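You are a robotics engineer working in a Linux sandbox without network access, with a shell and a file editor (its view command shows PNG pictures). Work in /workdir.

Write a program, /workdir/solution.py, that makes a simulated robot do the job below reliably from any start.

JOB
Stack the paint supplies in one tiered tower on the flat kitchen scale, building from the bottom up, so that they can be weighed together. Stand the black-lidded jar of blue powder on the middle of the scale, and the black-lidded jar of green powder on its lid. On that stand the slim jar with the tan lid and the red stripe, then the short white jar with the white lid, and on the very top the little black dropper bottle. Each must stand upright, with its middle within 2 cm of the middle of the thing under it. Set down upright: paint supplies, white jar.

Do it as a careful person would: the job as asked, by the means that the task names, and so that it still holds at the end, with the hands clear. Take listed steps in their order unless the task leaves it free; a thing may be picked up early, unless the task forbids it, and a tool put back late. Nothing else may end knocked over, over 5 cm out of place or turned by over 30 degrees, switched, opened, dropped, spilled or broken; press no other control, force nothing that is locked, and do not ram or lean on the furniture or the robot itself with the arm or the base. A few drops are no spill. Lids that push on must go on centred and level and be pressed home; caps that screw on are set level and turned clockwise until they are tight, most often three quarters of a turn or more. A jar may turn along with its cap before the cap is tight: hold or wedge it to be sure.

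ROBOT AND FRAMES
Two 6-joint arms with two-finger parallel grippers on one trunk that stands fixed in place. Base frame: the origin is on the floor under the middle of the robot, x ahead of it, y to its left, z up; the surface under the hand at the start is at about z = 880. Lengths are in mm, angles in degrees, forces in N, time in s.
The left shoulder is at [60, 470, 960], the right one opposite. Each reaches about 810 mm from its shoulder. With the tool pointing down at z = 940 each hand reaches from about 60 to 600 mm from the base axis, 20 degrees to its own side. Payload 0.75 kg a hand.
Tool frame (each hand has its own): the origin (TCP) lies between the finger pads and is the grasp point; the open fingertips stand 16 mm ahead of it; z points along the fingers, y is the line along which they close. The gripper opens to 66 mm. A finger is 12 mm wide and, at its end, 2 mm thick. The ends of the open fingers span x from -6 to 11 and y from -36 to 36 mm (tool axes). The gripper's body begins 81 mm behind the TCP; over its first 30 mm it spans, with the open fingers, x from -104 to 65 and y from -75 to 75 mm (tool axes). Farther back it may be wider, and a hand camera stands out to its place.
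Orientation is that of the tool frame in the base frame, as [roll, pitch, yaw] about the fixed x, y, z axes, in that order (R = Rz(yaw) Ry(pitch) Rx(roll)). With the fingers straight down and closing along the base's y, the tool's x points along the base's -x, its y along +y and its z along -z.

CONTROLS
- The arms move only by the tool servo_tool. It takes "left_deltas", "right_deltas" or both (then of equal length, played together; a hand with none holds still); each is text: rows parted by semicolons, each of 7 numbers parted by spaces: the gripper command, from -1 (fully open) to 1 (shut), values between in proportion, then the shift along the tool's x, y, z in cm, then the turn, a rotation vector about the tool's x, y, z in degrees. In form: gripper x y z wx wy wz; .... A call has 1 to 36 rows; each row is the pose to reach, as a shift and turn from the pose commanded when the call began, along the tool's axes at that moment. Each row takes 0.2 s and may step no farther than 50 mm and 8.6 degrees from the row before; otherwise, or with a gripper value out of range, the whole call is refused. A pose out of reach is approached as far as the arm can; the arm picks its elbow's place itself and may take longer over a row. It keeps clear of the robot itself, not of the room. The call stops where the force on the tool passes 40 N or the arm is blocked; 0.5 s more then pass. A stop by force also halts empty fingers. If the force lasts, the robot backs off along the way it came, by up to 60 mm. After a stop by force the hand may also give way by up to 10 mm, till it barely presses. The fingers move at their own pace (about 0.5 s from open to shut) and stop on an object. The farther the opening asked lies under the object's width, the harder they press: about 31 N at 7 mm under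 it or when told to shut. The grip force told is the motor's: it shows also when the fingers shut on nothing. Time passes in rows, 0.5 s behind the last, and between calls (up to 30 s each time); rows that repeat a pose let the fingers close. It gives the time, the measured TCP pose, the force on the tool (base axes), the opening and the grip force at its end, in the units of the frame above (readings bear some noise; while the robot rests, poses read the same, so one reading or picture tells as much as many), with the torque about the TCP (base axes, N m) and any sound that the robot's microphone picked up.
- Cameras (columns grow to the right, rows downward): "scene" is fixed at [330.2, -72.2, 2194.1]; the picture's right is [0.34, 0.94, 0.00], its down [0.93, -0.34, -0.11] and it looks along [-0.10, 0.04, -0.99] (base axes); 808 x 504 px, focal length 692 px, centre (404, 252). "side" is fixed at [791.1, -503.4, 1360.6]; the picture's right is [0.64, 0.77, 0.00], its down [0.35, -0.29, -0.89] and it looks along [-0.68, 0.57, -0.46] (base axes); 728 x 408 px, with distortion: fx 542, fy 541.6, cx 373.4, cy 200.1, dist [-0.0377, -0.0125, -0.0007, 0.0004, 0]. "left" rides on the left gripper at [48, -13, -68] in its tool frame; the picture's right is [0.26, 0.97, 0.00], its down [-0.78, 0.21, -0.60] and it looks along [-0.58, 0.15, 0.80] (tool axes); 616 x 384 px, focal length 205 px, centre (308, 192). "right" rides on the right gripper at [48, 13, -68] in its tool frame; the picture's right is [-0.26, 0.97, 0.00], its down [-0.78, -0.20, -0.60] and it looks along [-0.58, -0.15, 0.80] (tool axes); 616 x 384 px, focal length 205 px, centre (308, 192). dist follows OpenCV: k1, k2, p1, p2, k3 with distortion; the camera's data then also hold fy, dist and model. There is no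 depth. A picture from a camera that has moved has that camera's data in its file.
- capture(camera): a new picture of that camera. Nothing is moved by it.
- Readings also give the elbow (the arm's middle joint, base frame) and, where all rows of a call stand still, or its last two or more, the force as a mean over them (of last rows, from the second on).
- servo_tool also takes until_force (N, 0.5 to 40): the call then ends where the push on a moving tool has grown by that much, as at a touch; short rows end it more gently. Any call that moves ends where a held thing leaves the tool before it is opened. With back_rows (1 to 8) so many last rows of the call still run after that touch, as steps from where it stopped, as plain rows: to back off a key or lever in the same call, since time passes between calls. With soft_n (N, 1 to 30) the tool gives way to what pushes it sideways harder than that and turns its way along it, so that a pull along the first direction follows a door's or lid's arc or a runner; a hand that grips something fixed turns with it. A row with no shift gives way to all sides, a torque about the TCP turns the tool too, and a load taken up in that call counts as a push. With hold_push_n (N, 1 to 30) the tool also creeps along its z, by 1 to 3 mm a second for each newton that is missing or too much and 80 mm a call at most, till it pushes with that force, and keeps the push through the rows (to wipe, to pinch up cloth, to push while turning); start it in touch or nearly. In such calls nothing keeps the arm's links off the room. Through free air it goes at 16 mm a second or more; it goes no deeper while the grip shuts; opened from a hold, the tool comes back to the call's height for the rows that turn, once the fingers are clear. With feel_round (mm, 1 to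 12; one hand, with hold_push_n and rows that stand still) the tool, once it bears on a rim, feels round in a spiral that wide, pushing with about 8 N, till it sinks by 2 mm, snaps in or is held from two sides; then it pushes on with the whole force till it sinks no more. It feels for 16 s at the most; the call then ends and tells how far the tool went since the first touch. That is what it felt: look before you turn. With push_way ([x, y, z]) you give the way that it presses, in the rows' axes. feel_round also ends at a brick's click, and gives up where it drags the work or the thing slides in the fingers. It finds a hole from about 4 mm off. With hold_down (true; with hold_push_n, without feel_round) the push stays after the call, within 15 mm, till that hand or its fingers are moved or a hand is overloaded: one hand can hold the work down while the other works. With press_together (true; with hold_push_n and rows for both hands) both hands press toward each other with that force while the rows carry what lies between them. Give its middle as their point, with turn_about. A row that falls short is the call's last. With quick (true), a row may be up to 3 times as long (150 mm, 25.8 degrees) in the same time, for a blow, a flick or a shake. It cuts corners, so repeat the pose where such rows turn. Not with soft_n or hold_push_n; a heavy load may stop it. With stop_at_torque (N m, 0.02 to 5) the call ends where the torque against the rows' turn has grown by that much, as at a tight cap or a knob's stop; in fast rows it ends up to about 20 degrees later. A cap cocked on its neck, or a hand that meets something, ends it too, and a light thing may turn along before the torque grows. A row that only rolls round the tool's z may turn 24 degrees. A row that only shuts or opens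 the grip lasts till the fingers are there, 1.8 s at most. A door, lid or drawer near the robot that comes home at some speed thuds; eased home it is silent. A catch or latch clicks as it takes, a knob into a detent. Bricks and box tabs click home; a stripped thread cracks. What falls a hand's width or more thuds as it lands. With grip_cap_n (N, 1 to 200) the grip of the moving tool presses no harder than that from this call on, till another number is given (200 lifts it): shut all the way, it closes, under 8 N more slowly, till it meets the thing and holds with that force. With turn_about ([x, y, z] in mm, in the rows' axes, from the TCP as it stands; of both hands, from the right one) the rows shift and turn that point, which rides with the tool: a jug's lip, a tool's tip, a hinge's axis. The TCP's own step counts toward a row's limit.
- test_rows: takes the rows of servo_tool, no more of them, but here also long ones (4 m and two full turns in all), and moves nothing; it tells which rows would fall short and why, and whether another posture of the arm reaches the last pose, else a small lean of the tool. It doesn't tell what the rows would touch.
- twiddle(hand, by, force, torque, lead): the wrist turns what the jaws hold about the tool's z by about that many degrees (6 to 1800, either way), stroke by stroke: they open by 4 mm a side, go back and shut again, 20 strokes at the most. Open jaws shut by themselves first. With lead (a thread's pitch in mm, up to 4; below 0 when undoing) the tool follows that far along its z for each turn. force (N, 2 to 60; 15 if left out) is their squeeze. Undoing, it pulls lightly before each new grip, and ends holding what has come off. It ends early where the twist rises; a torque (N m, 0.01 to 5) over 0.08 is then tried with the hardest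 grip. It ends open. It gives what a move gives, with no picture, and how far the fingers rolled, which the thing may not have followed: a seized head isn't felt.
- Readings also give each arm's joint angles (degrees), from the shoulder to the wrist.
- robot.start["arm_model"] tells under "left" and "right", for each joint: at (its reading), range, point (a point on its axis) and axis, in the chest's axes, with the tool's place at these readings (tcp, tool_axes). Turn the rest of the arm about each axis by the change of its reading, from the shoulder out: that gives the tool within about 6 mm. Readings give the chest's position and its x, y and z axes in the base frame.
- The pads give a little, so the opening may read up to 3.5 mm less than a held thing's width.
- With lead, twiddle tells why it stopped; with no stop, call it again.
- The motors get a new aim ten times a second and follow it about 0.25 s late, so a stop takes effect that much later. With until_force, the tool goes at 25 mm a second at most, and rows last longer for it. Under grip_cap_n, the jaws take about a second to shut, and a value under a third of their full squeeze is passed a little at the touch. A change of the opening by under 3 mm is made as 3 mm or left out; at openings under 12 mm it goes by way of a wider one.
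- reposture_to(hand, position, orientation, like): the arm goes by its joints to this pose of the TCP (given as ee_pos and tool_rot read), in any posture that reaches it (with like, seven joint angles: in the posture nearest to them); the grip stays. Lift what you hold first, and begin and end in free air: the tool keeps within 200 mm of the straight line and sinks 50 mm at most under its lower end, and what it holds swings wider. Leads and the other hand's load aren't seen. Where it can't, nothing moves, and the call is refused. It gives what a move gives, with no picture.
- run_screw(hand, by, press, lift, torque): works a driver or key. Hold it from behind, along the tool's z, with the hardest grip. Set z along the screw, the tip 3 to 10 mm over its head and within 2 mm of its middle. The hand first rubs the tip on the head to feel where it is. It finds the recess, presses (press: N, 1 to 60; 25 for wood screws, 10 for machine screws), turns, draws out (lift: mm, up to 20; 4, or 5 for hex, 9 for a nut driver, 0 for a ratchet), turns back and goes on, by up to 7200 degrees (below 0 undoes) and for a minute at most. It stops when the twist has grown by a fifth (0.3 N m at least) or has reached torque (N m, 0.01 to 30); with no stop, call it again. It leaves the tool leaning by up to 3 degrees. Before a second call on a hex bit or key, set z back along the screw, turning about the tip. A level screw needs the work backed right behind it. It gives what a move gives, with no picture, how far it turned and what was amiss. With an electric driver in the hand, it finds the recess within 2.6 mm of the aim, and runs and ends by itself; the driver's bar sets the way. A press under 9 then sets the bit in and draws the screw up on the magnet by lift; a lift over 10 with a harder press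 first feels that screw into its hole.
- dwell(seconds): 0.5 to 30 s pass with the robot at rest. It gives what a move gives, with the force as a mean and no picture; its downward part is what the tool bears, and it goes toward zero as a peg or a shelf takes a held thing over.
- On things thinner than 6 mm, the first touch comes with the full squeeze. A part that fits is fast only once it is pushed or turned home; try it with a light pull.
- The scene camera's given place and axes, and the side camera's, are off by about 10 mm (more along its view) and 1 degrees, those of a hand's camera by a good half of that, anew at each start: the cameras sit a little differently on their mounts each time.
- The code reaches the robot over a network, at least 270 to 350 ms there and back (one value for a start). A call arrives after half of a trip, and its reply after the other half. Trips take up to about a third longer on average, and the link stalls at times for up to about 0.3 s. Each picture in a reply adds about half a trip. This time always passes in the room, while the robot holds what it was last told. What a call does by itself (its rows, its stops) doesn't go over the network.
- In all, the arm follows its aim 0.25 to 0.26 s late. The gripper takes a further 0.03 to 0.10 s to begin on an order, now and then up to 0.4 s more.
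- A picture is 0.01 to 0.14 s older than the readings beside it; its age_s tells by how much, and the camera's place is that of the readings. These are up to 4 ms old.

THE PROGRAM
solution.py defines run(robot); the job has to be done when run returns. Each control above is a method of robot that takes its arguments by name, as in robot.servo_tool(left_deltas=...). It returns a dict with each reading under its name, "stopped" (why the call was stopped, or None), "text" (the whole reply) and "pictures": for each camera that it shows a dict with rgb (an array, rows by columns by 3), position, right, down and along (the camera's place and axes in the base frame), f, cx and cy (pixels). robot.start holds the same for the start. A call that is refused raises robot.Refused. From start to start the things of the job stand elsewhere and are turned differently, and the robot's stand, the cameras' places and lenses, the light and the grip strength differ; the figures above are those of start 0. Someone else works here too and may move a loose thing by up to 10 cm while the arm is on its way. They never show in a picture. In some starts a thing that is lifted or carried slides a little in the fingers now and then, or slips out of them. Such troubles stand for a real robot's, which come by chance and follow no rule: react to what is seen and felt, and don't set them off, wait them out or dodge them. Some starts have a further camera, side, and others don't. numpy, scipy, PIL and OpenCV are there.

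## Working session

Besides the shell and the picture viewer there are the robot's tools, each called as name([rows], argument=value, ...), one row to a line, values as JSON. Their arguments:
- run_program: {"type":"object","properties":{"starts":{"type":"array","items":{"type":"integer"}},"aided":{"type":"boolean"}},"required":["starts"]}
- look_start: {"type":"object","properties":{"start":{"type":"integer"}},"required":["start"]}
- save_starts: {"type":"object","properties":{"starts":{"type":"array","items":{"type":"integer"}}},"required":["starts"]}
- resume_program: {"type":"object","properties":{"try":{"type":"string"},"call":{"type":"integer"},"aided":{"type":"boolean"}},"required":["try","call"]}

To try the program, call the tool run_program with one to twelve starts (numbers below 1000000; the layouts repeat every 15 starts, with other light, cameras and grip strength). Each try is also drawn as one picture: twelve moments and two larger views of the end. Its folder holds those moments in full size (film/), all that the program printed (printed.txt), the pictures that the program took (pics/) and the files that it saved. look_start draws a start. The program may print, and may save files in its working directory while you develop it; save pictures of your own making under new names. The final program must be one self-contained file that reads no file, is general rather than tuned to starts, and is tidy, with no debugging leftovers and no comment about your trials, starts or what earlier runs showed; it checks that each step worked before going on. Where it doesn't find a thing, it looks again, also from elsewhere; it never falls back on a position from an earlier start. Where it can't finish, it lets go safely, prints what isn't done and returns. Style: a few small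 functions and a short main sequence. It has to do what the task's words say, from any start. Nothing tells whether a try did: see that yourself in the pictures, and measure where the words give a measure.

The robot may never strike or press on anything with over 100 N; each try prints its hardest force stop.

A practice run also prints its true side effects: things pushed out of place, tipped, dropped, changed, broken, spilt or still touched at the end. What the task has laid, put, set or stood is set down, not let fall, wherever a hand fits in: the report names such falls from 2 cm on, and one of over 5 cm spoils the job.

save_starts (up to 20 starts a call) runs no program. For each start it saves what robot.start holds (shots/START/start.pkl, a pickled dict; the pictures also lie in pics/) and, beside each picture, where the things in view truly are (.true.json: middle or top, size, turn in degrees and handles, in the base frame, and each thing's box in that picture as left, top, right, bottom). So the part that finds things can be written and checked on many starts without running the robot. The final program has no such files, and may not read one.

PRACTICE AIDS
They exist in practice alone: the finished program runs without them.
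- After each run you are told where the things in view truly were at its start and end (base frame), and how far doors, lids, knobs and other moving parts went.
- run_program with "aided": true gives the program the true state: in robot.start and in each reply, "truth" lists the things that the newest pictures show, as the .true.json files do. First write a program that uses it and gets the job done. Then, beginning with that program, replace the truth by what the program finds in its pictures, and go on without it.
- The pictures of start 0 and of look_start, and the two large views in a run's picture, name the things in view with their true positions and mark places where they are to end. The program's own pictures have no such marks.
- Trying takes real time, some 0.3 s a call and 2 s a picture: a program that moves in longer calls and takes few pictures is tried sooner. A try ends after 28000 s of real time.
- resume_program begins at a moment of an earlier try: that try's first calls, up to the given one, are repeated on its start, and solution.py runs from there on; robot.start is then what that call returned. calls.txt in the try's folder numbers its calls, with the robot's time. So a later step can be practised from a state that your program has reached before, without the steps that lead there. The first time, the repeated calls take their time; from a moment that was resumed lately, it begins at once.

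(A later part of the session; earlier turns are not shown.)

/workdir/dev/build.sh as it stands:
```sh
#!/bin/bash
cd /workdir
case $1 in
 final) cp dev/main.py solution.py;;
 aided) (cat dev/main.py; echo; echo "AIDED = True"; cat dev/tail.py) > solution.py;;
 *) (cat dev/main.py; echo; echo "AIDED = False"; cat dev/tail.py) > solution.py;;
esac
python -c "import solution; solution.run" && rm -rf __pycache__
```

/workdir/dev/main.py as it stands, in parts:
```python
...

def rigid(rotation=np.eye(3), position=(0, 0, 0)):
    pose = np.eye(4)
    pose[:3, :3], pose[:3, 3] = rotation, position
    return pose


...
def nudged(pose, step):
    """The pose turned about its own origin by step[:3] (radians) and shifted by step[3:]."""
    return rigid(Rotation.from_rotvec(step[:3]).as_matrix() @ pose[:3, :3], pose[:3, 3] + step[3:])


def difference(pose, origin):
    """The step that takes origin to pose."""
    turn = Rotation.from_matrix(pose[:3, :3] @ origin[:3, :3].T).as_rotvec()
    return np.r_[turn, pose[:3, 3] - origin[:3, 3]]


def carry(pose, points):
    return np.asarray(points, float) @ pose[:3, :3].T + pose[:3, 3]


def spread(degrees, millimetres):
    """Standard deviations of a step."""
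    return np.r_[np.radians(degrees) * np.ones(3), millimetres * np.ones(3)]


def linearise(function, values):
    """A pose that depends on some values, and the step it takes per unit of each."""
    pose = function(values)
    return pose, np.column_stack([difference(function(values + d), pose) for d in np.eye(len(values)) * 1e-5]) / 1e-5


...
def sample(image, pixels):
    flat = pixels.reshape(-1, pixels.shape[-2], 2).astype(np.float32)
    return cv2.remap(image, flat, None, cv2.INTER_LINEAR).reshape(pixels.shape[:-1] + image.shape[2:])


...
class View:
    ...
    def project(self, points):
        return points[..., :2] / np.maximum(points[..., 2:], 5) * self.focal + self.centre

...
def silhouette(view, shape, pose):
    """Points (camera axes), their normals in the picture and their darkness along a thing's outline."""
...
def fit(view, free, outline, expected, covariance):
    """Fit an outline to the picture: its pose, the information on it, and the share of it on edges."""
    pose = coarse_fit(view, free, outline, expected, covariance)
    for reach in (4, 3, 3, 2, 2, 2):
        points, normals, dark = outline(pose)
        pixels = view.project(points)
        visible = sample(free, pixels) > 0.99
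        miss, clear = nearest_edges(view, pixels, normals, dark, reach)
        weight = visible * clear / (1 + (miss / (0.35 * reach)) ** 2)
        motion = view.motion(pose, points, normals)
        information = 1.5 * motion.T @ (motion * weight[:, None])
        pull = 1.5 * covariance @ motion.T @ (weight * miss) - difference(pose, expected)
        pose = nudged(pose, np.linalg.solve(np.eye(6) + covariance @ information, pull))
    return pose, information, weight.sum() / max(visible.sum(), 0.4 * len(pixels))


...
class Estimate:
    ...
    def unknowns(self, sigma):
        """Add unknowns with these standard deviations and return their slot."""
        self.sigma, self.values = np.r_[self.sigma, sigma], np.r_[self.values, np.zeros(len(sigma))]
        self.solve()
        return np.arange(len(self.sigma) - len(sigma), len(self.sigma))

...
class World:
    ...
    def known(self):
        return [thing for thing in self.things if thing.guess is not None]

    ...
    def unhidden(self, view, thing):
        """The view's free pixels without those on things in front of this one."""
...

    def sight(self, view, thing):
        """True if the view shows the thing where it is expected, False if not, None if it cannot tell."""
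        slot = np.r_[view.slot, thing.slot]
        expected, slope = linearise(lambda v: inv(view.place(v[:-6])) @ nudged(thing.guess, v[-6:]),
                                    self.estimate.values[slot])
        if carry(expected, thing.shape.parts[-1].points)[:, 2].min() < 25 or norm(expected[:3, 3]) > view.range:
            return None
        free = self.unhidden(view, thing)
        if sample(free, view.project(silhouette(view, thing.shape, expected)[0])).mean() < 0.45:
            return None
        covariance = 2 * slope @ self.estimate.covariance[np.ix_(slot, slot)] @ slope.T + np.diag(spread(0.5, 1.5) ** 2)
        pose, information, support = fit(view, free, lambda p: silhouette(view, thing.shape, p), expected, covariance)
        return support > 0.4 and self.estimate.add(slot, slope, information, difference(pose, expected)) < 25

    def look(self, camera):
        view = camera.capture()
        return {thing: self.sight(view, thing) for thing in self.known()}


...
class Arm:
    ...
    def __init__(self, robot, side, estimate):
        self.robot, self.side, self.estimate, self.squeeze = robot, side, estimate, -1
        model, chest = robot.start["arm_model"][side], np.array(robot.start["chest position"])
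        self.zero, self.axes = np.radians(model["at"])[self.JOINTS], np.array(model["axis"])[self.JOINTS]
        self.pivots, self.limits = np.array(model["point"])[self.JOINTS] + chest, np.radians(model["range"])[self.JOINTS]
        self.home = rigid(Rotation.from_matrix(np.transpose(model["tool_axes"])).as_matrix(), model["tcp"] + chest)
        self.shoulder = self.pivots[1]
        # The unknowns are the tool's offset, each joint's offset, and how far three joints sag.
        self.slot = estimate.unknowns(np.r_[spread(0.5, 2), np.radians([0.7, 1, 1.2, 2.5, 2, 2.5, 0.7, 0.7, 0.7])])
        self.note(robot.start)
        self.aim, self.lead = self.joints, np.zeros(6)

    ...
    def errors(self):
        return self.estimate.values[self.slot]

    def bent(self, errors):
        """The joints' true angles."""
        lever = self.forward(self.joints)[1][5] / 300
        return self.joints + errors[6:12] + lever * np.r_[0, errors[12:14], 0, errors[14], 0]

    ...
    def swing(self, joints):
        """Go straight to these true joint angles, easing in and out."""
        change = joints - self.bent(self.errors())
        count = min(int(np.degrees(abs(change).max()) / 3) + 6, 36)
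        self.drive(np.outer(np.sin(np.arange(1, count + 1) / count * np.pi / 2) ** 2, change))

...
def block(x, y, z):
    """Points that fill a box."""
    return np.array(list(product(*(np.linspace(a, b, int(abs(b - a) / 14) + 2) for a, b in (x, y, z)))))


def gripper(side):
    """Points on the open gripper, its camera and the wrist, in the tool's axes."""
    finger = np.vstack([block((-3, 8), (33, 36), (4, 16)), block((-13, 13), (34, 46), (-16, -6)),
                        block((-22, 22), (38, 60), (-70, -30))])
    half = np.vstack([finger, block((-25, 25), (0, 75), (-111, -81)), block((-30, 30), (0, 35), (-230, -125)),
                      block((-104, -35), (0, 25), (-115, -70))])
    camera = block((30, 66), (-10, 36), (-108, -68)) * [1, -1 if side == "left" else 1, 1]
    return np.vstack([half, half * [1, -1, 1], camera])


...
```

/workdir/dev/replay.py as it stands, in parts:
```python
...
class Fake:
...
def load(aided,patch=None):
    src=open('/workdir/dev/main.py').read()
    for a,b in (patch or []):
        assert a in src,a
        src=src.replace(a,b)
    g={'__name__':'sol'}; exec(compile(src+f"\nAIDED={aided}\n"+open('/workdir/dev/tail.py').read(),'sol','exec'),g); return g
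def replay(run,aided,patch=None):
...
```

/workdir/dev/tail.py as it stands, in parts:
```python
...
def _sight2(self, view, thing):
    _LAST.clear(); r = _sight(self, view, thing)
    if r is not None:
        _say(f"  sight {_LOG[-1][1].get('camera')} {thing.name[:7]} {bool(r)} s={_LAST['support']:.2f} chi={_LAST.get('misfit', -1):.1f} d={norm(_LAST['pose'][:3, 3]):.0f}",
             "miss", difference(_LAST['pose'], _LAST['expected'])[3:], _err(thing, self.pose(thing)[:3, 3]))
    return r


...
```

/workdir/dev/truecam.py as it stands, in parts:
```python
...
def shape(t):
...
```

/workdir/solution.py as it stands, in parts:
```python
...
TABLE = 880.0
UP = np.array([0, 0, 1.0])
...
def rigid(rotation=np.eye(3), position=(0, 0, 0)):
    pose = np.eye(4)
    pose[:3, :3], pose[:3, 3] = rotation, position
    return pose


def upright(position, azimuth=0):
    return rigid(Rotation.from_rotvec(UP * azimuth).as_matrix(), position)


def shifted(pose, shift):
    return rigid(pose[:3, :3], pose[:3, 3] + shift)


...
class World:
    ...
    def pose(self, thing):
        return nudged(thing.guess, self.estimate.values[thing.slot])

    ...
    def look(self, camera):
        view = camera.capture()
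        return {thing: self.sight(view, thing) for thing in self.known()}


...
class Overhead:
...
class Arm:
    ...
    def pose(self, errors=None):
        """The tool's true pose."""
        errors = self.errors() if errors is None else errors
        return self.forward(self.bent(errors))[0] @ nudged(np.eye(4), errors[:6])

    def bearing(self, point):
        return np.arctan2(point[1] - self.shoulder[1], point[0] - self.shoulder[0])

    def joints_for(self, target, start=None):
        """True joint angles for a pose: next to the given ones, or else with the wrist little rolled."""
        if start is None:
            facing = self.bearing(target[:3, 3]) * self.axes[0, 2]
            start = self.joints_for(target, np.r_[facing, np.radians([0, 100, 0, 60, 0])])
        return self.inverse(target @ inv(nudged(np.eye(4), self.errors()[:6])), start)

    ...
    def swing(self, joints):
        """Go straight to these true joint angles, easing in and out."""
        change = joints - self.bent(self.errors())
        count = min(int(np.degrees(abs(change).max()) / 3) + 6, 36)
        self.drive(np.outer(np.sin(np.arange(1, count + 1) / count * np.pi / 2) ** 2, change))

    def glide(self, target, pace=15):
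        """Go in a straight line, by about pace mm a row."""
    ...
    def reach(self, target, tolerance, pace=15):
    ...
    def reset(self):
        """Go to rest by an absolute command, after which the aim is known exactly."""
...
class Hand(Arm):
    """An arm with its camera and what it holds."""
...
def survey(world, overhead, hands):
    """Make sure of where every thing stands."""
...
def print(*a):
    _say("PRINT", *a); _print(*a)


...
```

```bash
cd /workdir && cat > dev/held.py <<'E'
import sys,pickle,re,numpy as np,cv2
rows=[]
for spec in sys.argv[1:]:
    run,name=spec.split(':'); L=pickle.load(open('runs/'+run+'/log.pkl','rb')); O=pickle.load(open('runs/'+run+'/out.pkl','rb'))
    idx=[int(m[1]) for m in re.finditer(r'\[(\d+)\] +hold '+name,open('runs/'+run+'/trace.txt').read())][:6]; ims=[]
    for i in idx:
        p=list(L[i][2]['pictures'].values())[0]; im=np.ascontiguousarray(p['rgb'][...,::-1]).copy()
        for x,y in O[i][0][0]: cv2.circle(im,(int(round(x)),int(round(y))),1,(0,0,255),-1)
        im=im[:250,190:420]; cv2.putText(im,str(i),(3,240),0,.5,(0,255,255),1); ims.append(im)
    rows.append(np.hstack(ims+[np.zeros_like(ims[0])]*(6-len(ims))))
cv2.imwrite('dev/m1.png',np.vstack(rows))
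E
python dev/held.py 012_start14:blu 012_start14:sli 012_start9:gre 012_start1:whi 012_start1:dro; grep -E "hold blue|hold slim" runs/012_start14/trace.txt | cut -c1-150
```

```text
[19]   hold blue po open=53.8 s=0.46 foot [242.5 112.4 907.6] in [31.2  0.7 33.8] lean [-0.1 -1.2] err [1.5 3.4 0.6] tilt 0
[21]   hold blue po open=53.2 s=0.39 foot [ 223.   151.9 1010.2] in [31.1  0.5 35. ] lean [ 1.  -3.5] err [2.  0.9 0.2] tilt 2
[23]   hold blue po open=53.2 s=0.43 foot [ 265.2  -43.7 1005.2] in [31.2  0.5 35.1] lean [-0.1 -0.1] err [ 2.2 -1.7  3.2] tilt 5
[25]   hold blue po open=53.1 s=0.34 foot [408.9 -65.9 918.5] in [29.9  0.3 38.6] lean [-3.9  6.5] err [ 4.9 -5.9  7.5] tilt 9
[27]   hold blue po open=53.1 s=0.48 foot [404.1 -62.7 903.1] in [29.6  0.2 39.4] lean [-2.   3.6] err [ 2.1 -0.7  2.1] tilt 1
[32]   hold blue po open=53.1 s=0.48 foot [404.9 -64.9 898.6] in [31.6  0.2 39.3] lean [-0.9  2.1] err [ 1.9 -0.9  0.6] tilt 1
[83]   hold slim ja open=38.0 s=0.54 foot [ 263.1 -184.2  907.9] in [29.9 -0.4 35.3] lean [0.1 1.2] err [ 1.1 -0.2  0.9] tilt 1
[85]   hold slim ja open=38.0 s=0.58 foot [ 235.1 -220.5 1009.8] in [29.8 -0.3 35.4] lean [0.3 0.3] err [0.1 0.5 0.8] tilt 1
[87]   hold slim ja open=37.8 s=0.54 foot [ 265.5  -73.6 1111. ] in [32.9 -0.4 35.1] lean [0.  0.4] err [-0.5  0.4 -1. ] tilt 1
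[89]   hold slim ja open=37.9 s=0.49 foot [ 404.1  -65.6 1098.5] in [31.  -0.1 36.3] lean [-0.8 -1.4] err [1.1 0.4 1.5] tilt 2
[91]   hold slim ja open=37.8 s=0.52 foot [ 403.8  -67.2 1080.8] in [31.  -0.1 36.3] lean [-0.  -0.1] err [ 0.8 -0.2 -0.2] tilt 0
[95]   hold slim ja open=37.8 s=0.53 foot [ 402.7  -67.8 1076.8] in [32.   0.6 35.5] lean [0.8 0.2] err [-0.3 -0.8 -0.2] tilt 0
```

View /workdir/dev/m1.png

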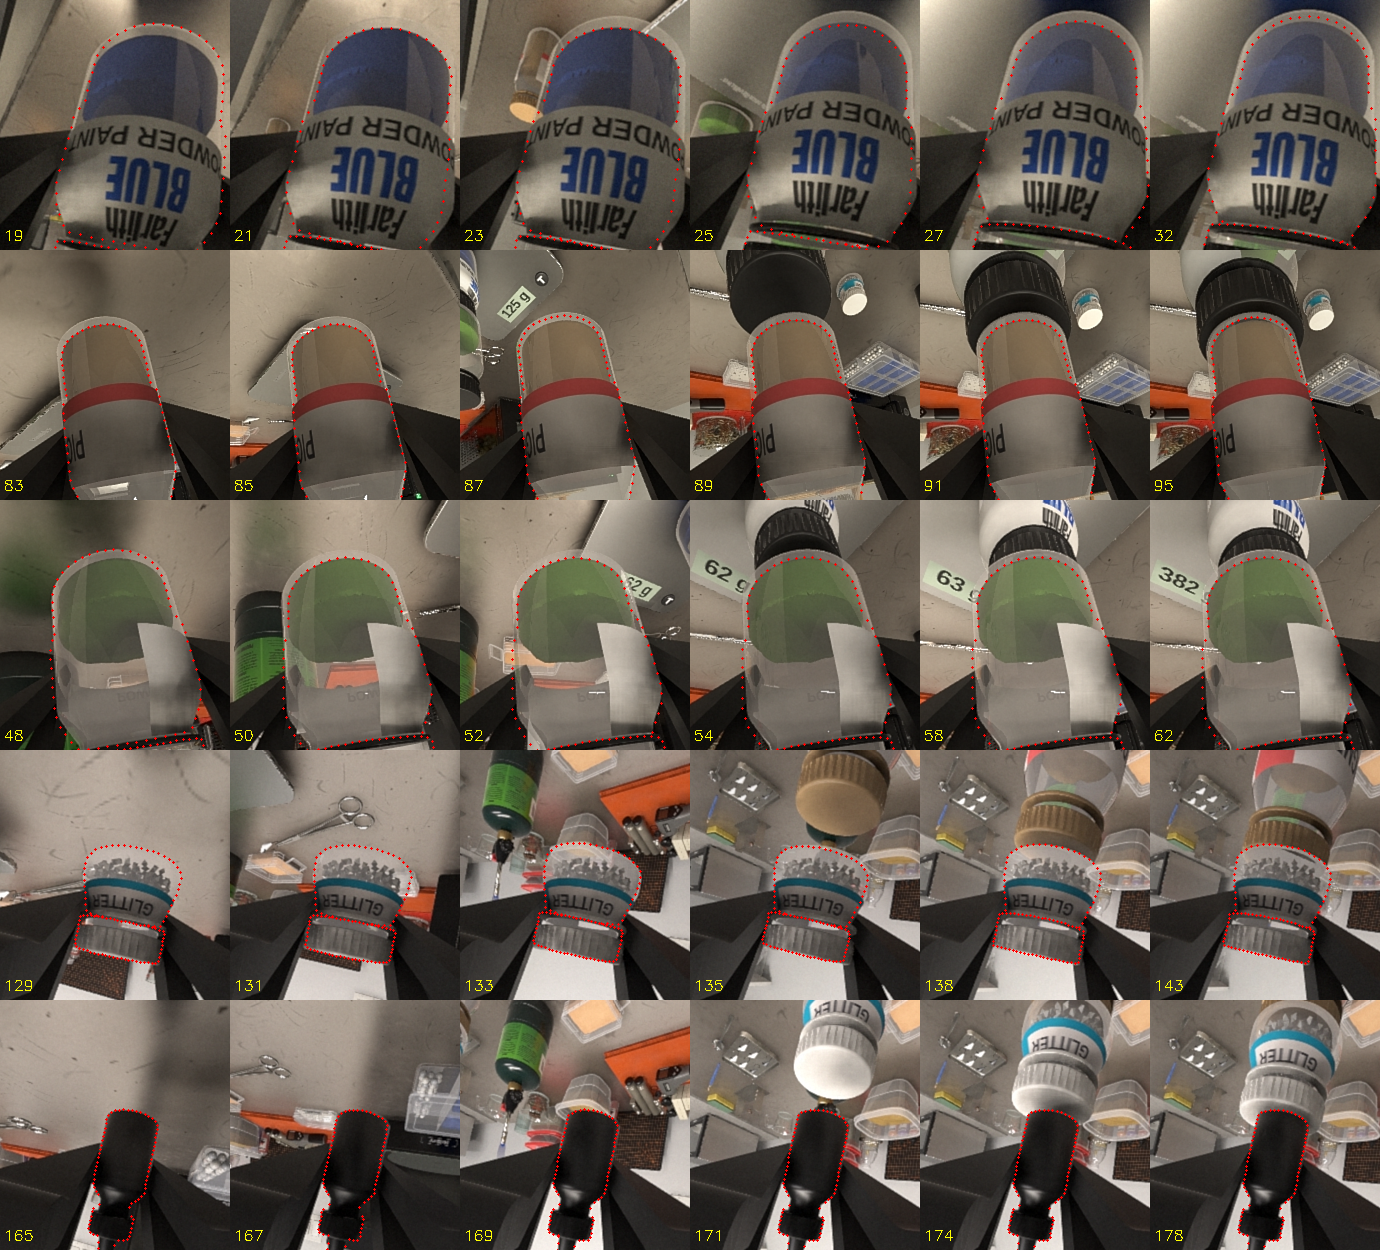

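```bash
cd /workdir && python - <<'E'
import pickle,numpy as np,cv2
ims=[]
runs=['006_start%d'%k for k in (0,1,2,3,4,5,6,7,8,9,10,11)]
for r in runs:
    L=pickle.load(open('runs/'+r+'/log.pkl','rb')); p=L[1]['pictures']['scene']
    A=np.column_stack([p[k] for k in('right','down','along')]); 
    Y,X=np.meshgrid(np.arange(-380,420,1.8),np.arange(170,640,1.8)); P=(np.dstack([X,Y,np.full(X.shape,930.)])-p['position'])@A
    px=(P[...,:2]/P[...,2:]*p['f']+[p['cx']-.5,p['cy']-.5]).astype(np.float32)
    im=cv2.remap(np.asarray(p['rgb'],np.uint8),px,None,cv2.INTER_CUBIC)[...,::-1].copy(); cv2.putText(im,r[9:],(3,14),0,.5,(0,255,255),1); ims.append(im)
cv2.imwrite('dev/m1.png',np.vstack([np.hstack(ims[i:i+3]) for i in range(0,12,3)]))
E
```

```text
(no output)
```

View /workdir/dev/m1.png

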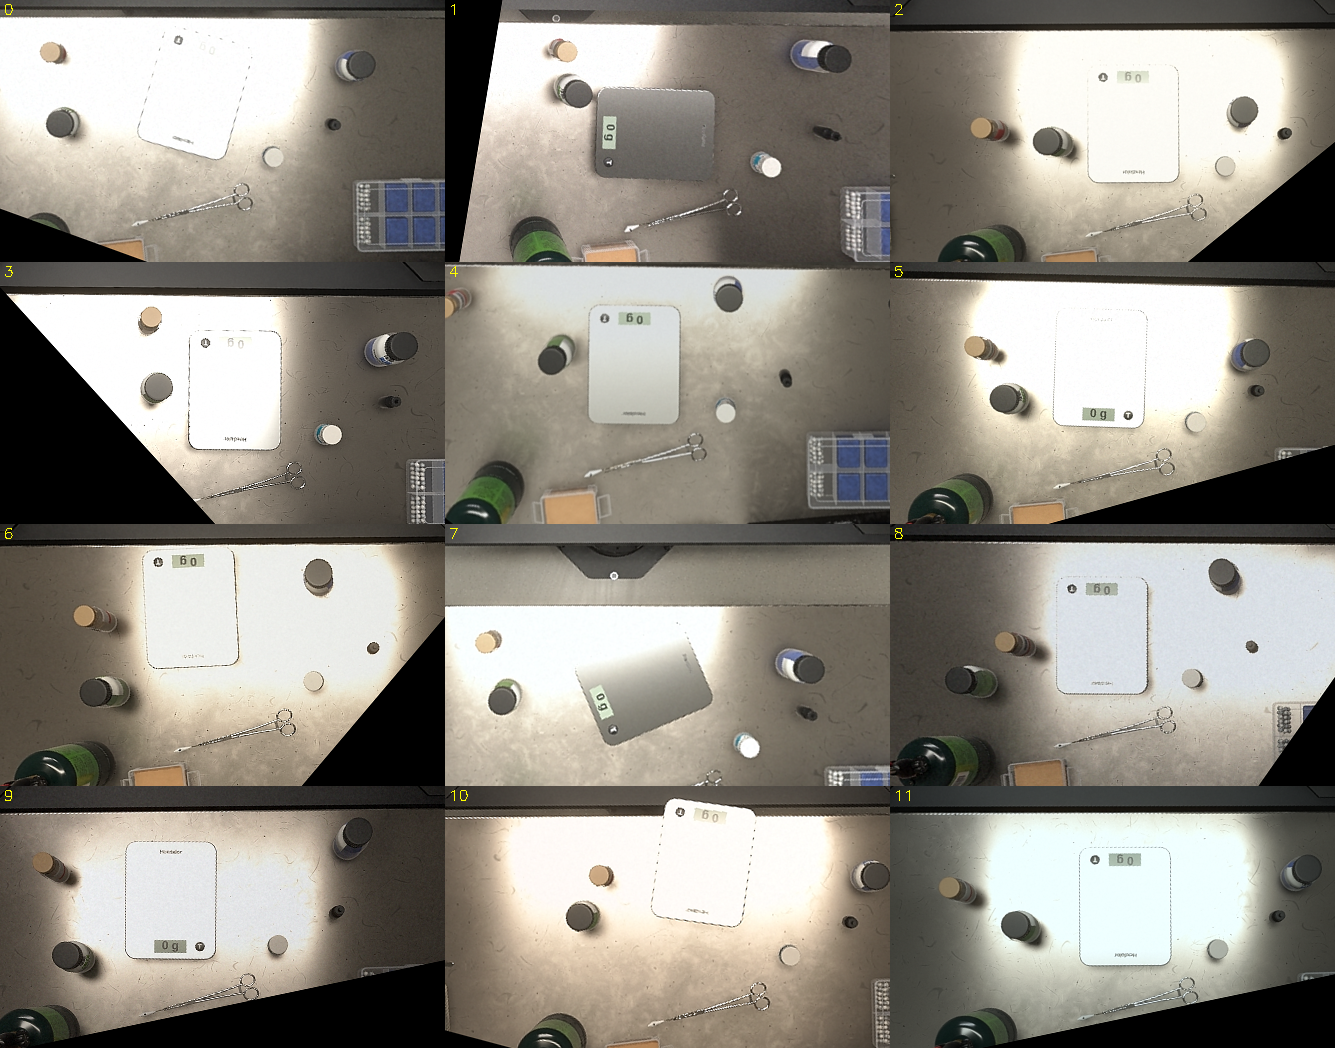

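```bash
cd /workdir
dev/build.sh aided; python - <<'E'
s=open('/workdir/solution.py').read()
s+='''

def _run(robot):
    world = World()
    overhead = Overhead(robot, world.estimate)
    hands = [Hand(robot, side, world.estimate) for side in ("left", "right")]
    for hand in hands:
        hand.reset()
    survey(world, overhead, hands)
    hand = hands[1]
    spot = np.array([400, -300, TABLE])
    for tilt in (90, 0, 15, 25):
        at = lambda h: upright(spot, hand.bearing(spot)) @ rigid(Rotation.from_euler("y", 90 + tilt, degrees=True).as_matrix(), (0, 0, h))
        low = {90: 16, 0: 66, 15: 50, 25: 37}[tilt]
        hand.swing(hand.joints_for(at(150)))
        hand.reach(at(low + 40), 3); world.look(hand); hand.reach(at(low + 12), 3)
        out = []
        for _ in range(14):
            z = hand.pose()[2, 3]
            hand.glide(shifted(hand.pose(), -2.5 * UP), pace=1.3)
            p = hand.pose(); out.append("%.0f(%.1f)" % (p[2, 3] - TABLE, -np.degrees(np.arcsin(p[2, 2]))))
            if z - p[2, 3] < 0.9 and len(out) > 1 and zz: break
            zz = z - p[2, 3] < 0.9
        print(tilt, " ".join(out))
        hand.glide(at(150))
'''
open('/workdir/solution.py','w').write(s)
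E
```

```text
(no output)
```

run_program(starts=[3], aided=true)

```text
start 3: the program ran to its end; ended at 104 s after 66 calls; force stops 0; side effects: none; picture: runs/013_start3/film.png
truly, at the start (base frame, mm): powder paint jar middle [306.0, 321.0, 923.0], turned 59.0 degrees; kitchen scale middle [380.0, 50.0, 889.0], turned -90.0 degrees; powder paint jar middle [379.0, -96.0, 923.0], turned -94.0 degrees; lid middle [306.0, 321.0, 962.0], turned 59.0 degrees; pigment jar middle [259.0, -109.0, 921.0], turned -100.0 degrees; lid middle [379.0, -96.0, 962.0], turned -94.0 degrees; glitter jar middle [460.0, 220.0, 897.0], turned -90.0 degrees; lid middle [259.0, -109.0, 962.0], turned -100.0 degrees; scent dropper middle [400.0, 330.0, 902.0], turned -90.0 degrees; lid middle [460.0, 220.0, 913.0], turned -90.0 degrees; dropper cap middle [400.0, 330.0, 928.0], turned -90.0 degrees; teaspoon middle [485.0, -470.0, 887.0], turned -82.0 degrees; kitchen scale tare button middle [294.0, -5.0, 899.0], slid to -0.0 (shut 0.0, open 2.0); jig middle [532.0, -450.0, 887.0], turned -85.0 degrees; jig middle [539.0, -517.0, 887.0], turned -81.0 degrees; jig middle [563.0, -448.0, 887.0], turned -89.0 degrees
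truly, at the end (base frame, mm): powder paint jar middle [306.0, 321.0, 923.0], turned 59.0 degrees; kitchen scale middle [380.0, 50.0, 889.0], turned -90.0 degrees; powder paint jar middle [379.0, -96.0, 923.0], turned -94.0 degrees; lid middle [306.0, 321.0, 962.0], turned 59.0 degrees; pigment jar middle [259.0, -109.0, 921.0], turned -100.0 degrees; lid middle [379.0, -96.0, 962.0], turned -94.0 degrees; glitter jar middle [460.0, 220.0, 897.0], turned -90.0 degrees; lid middle [259.0, -109.0, 962.0], turned -100.0 degrees; scent dropper middle [400.0, 330.0, 902.0], turned -90.0 degrees; lid middle [460.0, 220.0, 913.0], turned -90.0 degrees; igniter button middle [612.0, -219.0, 1096.0], slid to -0.0 (shut 0.0, open 5.0); gas torch middle [619.0, -212.0, 1109.0], turned -75.0 degrees; propane cylinder middle [617.0, -204.0, 963.0], turned -75.0 degrees; gas valve knob middle [611.0, -182.0, 1076.0], turned to 90.0 degrees (shut 0.0, open 180.0); jig middle [532.0, -450.0, 887.0], turned -85.0 degrees; teaspoon middle [485.0, -470.0, 887.0], turned -82.0 degrees
truly, parts that move: kitchen scale tare button slides from 0 (shut) to 2 (open) mm: -0 at the start, -0 to -0 on the way, -0 at the end; gas valve knob turns from 0 (shut) to 180 (open) degrees: 90 at the start, 90 to 90 on the way, 90 at the end; igniter button slides from 0 (shut) to 5 (open) mm: -0 at the start, -0 to -0 on the way, -0 at the end
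90 25(89.7) 23(89.7) 20(89.7) 18(89.7) 16(89.7) 16(89.7) 16(89.8)
0 77(-0.1) 74(0.0) 72(0.0) 69(0.0) 66(0.0) 65(-0.3) 65(-0.7) 66(-1.3)
15 61(14.9) 58(15.0) 56(15.0) 53(14.8) 51(14.9) 49(14.9) 47(14.7) 43(14.9) 41(14.9) 41(14.5) 43(13.6)
25 48(24.8) 45(24.8) 43(24.9) 40(24.8) 38(24.8) 35(24.8) 32(24.9) 30(24.8) 28(24.9) 26(24.8) 24(24.8) 24(24.1) 25(23.8)
```

```bash
cd /workdir
python - <<'E'
s=open('dev/main.py').read()
def rep(a,b):
    global s
    assert s.count(a)==1,(s.count(a),a); s=s.replace(a,b)
rep("camera = block((30, 66), (-10, 36), (-108, -68))","camera = block((30, 65), (-15, 40), (-111, -81))")
rep("return pose, information, weight.sum() / max(visible.sum(), 0.4 * len(pixels))","return pose, information, weight.sum() / max(visible.sum(), 45)")
a=s.index("    def sight(self"); b=s.index("    def look(self")
s=s[:a]+'''    def sight(self, view, thing):
        """Evidence for the thing being where it is expected: below zero against, zero if the view cannot tell."""
        slot = np.r_[view.slot, thing.slot]
        expected, slope = linearise(lambda v: inv(view.place(v[:-6])) @ nudged(thing.guess, v[-6:]),
                                    self.estimate.values[slot])
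        if carry(expected, thing.shape.parts[0].points)[:, 2].min() < 25 or norm(expected[:3, 3]) > view.range:
            return 0
        free = self.unhidden(view, thing)
        if sample(free, view.project(silhouette(view, thing.shape, expected)[0])).sum() < 40:
            return 0
        covariance = 2 * slope @ self.estimate.covariance[np.ix_(slot, slot)] @ slope.T + np.diag(spread(0.5, 1.5) ** 2)
        pose, information, support = fit(view, free, lambda p: silhouette(view, thing.shape, p), expected, covariance)
        if support > 0.33:
            self.estimate.add(slot, slope, information, difference(pose, expected))
        return support - 0.3

'''+s[b:]
rep('''        # The unknowns are the tool's offset, each joint's offset, and how far three joints sag.
        self.slot = estimate.unknowns(np.r_[spread(0.5, 2), np.radians([0.7, 1, 1.2, 2.5, 2, 2.5, 0.7, 0.7, 0.7])])
''','''        # The unknowns are the tool's offset, each joint's offset, and how far three joints sag.
        self.slot = estimate.unknowns(np.r_[spread(0.5, 2), np.radians([0.7, 1, 1.2, 2.5, 2, 2.5, 0.7, 0.7, 0.7])])
''')
rep('''        change = joints - self.bent(self.errors())
''','''        change = joints - self.bent(self.errors())
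        self.slot = np.r_[self.estimate.unknowns(spread(0.5, 2)), self.slot[6:]]
''')
open('dev/main.py','w').write(s)
t=open('dev/tail.py').read()
t=t.replace("    if r is not None:\n","    if r:\n").replace("{bool(r)}","{bool(r > 0)}")
open('dev/tail.py','w').write(t)
E
cat > dev/roc.py <<'E'
"""replay logs; for each sighting record support at the true place and at decoy places"""
import sys,pickle,copy,numpy as np,cv2; sys.path.insert(0,'/workdir/dev')
import replay as RP
rows=[]; rng=np.random.default_rng(0)
for run in sys.argv[2:]:
    g=RP.load(True); W=g['World']; S=W.sight; inv=np.linalg.inv
    def colours(w,view,thing,pose):
        m=np.ones(view.free.shape,np.float32); g['cover_thing'](view,m,thing.shape,pose); m=(m==0)&(w.unhidden(view,thing)>0)
        return view.smooth[m][::max(1,m.sum()//600)]
    def sight(w,view,thing):
        cam=g['_LOG'][-1][1].get('camera'); est=w.estimate
        if not thing.under and thing is not w.scale:
            add=est.add; est.add=lambda *a:0; old=thing.guess
            for _ in range(2):
                a=rng.uniform(0,6.3); d=rng.uniform(40,100)*np.array([np.cos(a),np.sin(a),0]); thing.guess=g['shifted'](old,d)
                if min(np.linalg.norm(w.pose(o)[:2,3]-w.pose(thing)[:2,3]) for o in w.known() if o is not thing)>50:
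                    g['_LAST'].clear()
                    if g['_sight'](w,view,thing): rows.append(dict(run=run,i=g['_IDX'](),cam=cam,name=thing.name,pos=False,s=g['_LAST']['support'],d=np.linalg.norm(g['_LAST']['pose'][:3,3]),px=colours(w,view,thing,g['_LAST']['pose']),med=np.median(view.rgb[::4,::4],(0,1))))
            thing.guess=old; del est.add
        r=S(w,view,thing)
        if r: rows.append(dict(run=run,i=g['_IDX'](),cam=cam,name=thing.name,pos=True,tower=bool(thing.under),s=g['_LAST']['support'],chi=g['_LAST'].get('misfit',-1),d=np.linalg.norm(g['_LAST']['pose'][:3,3]),px=colours(w,view,thing,g['_LAST']['pose']),med=np.median(view.rgb[::4,::4],(0,1))))
        return r
    W.sight=sight
    P=g['plan_move']; 
    try: g['run'](RP.Fake(pickle.load(open(run+'/log.pkl','rb'))),False)
    except RP.End: pass
    open('/tmp/trace_%s.txt'%run.split('/')[-1],'w').write('\n'.join(g['_TXT']))
pickle.dump(rows,open(sys.argv[1],'wb'))
E
export OMP_NUM_THREADS=1 OPENBLAS_NUM_THREADS=1
(python dev/roc.py /tmp/roc1.pkl runs/012_start1 runs/012_start2 runs/012_start3 & python dev/roc.py /tmp/roc2.pkl runs/012_start9 runs/012_start7 runs/012_start14; wait)
cat > dev/roc2.py <<'E'
import pickle,numpy as np
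R=pickle.load(open('/tmp/roc1.pkl','rb'))+pickle.load(open('/tmp/roc2.pkl','rb'))
q=lambda v,ps:' '.join('%.2f'%x for x in np.percentile(v,ps)) if len(v) else '-'
for n in ('blue','green','slim','white','dropper','kitchen'):
    for lab,f in (('scene',lambda r:r['cam']=='scene'),('near',lambda r:r['cam']!='scene' and r['d']<260),('far',lambda r:r['cam']!='scene' and r['d']>=260)):
        S=[r for r in R if r['name'].startswith(n) and f(r)]; P=[r['s'] for r in S if r['pos'] and not r['tower']]; T=[r['s'] for r in S if r['pos'] and r['tower']]; N=[r['s'] for r in S if not r['pos']]
        print(f'{n:8}{lab:6} pos n={len(P):3} {q(P,[0,10,50])} | tower n={len(T):3} {q(T,[0,10,50])} | neg n={len(N):3} {q(N,[50,90,100])} | chi',q([r['chi'] for r in S if r['pos']],[50,95,100]))
E
python dev/roc2.py
```

```text
Traceback (most recent call last):
  File "sol", line 944, in run
  File "sol", line 797, in run
  File "sol", line 706, in survey
  File "sol", line 876, in find
  File "/workdir/dev/roc.py", line 16, in sight
    if min(np.linalg.norm(w.pose(o)[:2,3]-w.pose(thing)[:2,3]) for o in w.known() if o is not thing)>50:
       ~~~^^^^^^^^^^^^^^^^^^^^^^^^^^^^^^^^^^^^^^^^^^^^^^^^^^^^^^^^^^^^^^^^^^^^^^^^^^^^^^^^^^^^^^^^^^
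ValueError: min() iterable argument is empty

Traceback (most recent call last):
  File "sol", line 944, in run
  File "sol", line 797, in run
  File "sol", line 706, in survey
  File "sol", line 876, in find
  File "/workdir/dev/roc.py", line 16, in sight
    if min(np.linalg.norm(w.pose(o)[:2,3]-w.pose(thing)[:2,3]) for o in w.known() if o is not thing)>50:
       ~~~^^^^^^^^^^^^^^^^^^^^^^^^^^^^^^^^^^^^^^^^^^^^^^^^^^^^^^^^^^^^^^^^^^^^^^^^^^^^^^^^^^^^^^^^^^
ValueError: min() iterable argument is empty

Traceback (most recent call last):
  File "sol", line 944, in run
  File "sol", line 797, in run
  File "sol", line 706, in survey
  File "sol", line 876, in find
  File "/workdir/dev/roc.py", line 16, in sight
    if min(np.linalg.norm(w.pose(o)[:2,3]-w.pose(thing)[:2,3]) for o in w.known() if o is not thing)>50:
       ~~~^^^^^^^^^^^^^^^^^^^^^^^^^^^^^^^^^^^^^^^^^^^^^^^^^^^^^^^^^^^^^^^^^^^^^^^^^^^^^^^^^^^^^^^^^^
ValueError: min() iterable argument is empty

Traceback (most recent call last):
  File "sol", line 944, in run
  File "sol", line 797, in run
  File "sol", line 706, in survey
  File "sol", line 876, in find
  File "/workdir/dev/roc.py", line 16, in sight
    if min(np.linalg.norm(w.pose(o)[:2,3]-w.pose(thing)[:2,3]) for o in w.known() if o is not thing)>50:
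       ~~~^^^^^^^^^^^^^^^^^^^^^^^^^^^^^^^^^^^^^^^^^^^^^^^^^^^^^^^^^^^^^^^^^^^^^^^^^^^^^^^^^^^^^^^^^^
ValueError: min() iterable argument is empty

Traceback (most recent call last):
  File "sol", line 944, in run
  File "sol", line 797, in run
  File "sol", line 706, in survey
  File "sol", line 876, in find
  File "/workdir/dev/roc.py", line 16, in sight
    if min(np.linalg.norm(w.pose(o)[:2,3]-w.pose(thing)[:2,3]) for o in w.known() if o is not thing)>50:
       ~~~^^^^^^^^^^^^^^^^^^^^^^^^^^^^^^^^^^^^^^^^^^^^^^^^^^^^^^^^^^^^^^^^^^^^^^^^^^^^^^^^^^^^^^^^^^
ValueError: min() iterable argument is empty

Traceback (most recent call last):
  File "sol", line 944, in run
  File "sol", line 797, in run
  File "sol", line 706, in survey
  File "sol", line 876, in find
  File "/workdir/dev/roc.py", line 16, in sight
    if min(np.linalg.norm(w.pose(o)[:2,3]-w.pose(thing)[:2,3]) for o in w.known() if o is not thing)>50:
       ~~~^^^^^^^^^^^^^^^^^^^^^^^^^^^^^^^^^^^^^^^^^^^^^^^^^^^^^^^^^^^^^^^^^^^^^^^^^^^^^^^^^^^^^^^^^^
ValueError: min() iterable argument is empty

blue    scene  pos n=  0 - | tower n=  0 - | neg n=  0 - | chi -
blue    near   pos n=  0 - | tower n=  0 - | neg n=  0 - | chi -
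blue    far    pos n=  0 - | tower n=  0 - | neg n=  0 - | chi -
green   scene  pos n=  0 - | tower n=  0 - | neg n=  0 - | chi -
green   near   pos n=  0 - | tower n=  0 - | neg n=  0 - | chi -
green   far    pos n=  0 - | tower n=  0 - | neg n=  0 - | chi -
slim    scene  pos n=  0 - | tower n=  0 - | neg n=  0 - | chi -
slim    near   pos n=  0 - | tower n=  0 - | neg n=  0 - | chi -
slim    far    pos n=  0 - | tower n=  0 - | neg n=  0 - | chi -
white   scene  pos n=  0 - | tower n=  0 - | neg n=  0 - | chi -
white   near   pos n=  0 - | tower n=  0 - | neg n=  0 - | chi -
white   far    pos n=  0 - | tower n=  0 - | neg n=  0 - | chi -
dropper scene  pos n=  0 - | tower n=  0 - | neg n=  0 - | chi -
dropper near   pos n=  0 - | tower n=  0 - | neg n=  0 - | chi -
dropper far    pos n=  0 - | tower n=  0 - | neg n=  0 - | chi -
kitchen scene  pos n=  0 - | tower n=  0 - | neg n=  0 - | chi -
kitchen near   pos n=  0 - | tower n=  0 - | neg n=  0 - | chi -
kitchen far    pos n=  0 - | tower n=  0 - | neg n=  0 - | chi -
```

```bash
cd /workdir && ls && ls dev runs && wc -l dev/*.py
```

```text
dev
pics
runs
shots
solution.py
start0
dev:
batch.py
build.sh
cal_003_start0.pkl
cal_003_start5.pkl
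cal_004_start3.pkl
cal_005_start14.pkl
common.py
explore1.py
explore2.py
explore3.py
explore4.py
explore5.py
fingerfit.py
fric.py
held.py
kin.py
layouts.py
m1.png
m2.png
m3.png
m4.png
m5.png
main.py
main_v1.py
mont.py
mounts.py
plantest.py
plot.py
profile.py
rect.py
replay.py
roc.py
roc2.py
sfm.py
sfm0.pkl
sfm5.pkl
show.py
sum.py
t1.py
tail.py
truecam.py
truth_table.py
vis.py
z.png

runs:
002_start0
003_start0
003_start5
004_start3
005_start14
006_start0
006_start1
006_start10
006_start11
006_start2
006_start3
006_start4
006_start5
006_start6
006_start7
006_start8
006_start9
007_start0
008_start0
009_start0
009_start14
010_start0
010_start14
011_start1
011_start2
012_start1
012_start14
012_start2
012_start3
012_start7
012_start9
013_start3
    75 dev/batch.py
    16 dev/common.py
    42 dev/explore1.py
    39 dev/explore2.py
    48 dev/explore3.py
    45 dev/explore4.py
    17 dev/explore5.py
    72 dev/fingerfit.py
    35 dev/fric.py
    11 dev/held.py
    39 dev/kin.py
    20 dev/layouts.py
   806 dev/main.py
   705 dev/main_v1.py
    15 dev/mont.py
     9 dev/mounts.py
    44 dev/plantest.py
    15 dev/plot.py
    29 dev/profile.py
    29 dev/rect.py
    42 dev/replay.py
    28 dev/roc.py
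     7 dev/roc2.py
    69 dev/sfm.py
    20 dev/show.py
    12 dev/sum.py
    17 dev/t1.py
   141 dev/tail.py
    41 dev/truecam.py
    13 dev/truth_table.py
   184 dev/vis.py
  2685 total
```

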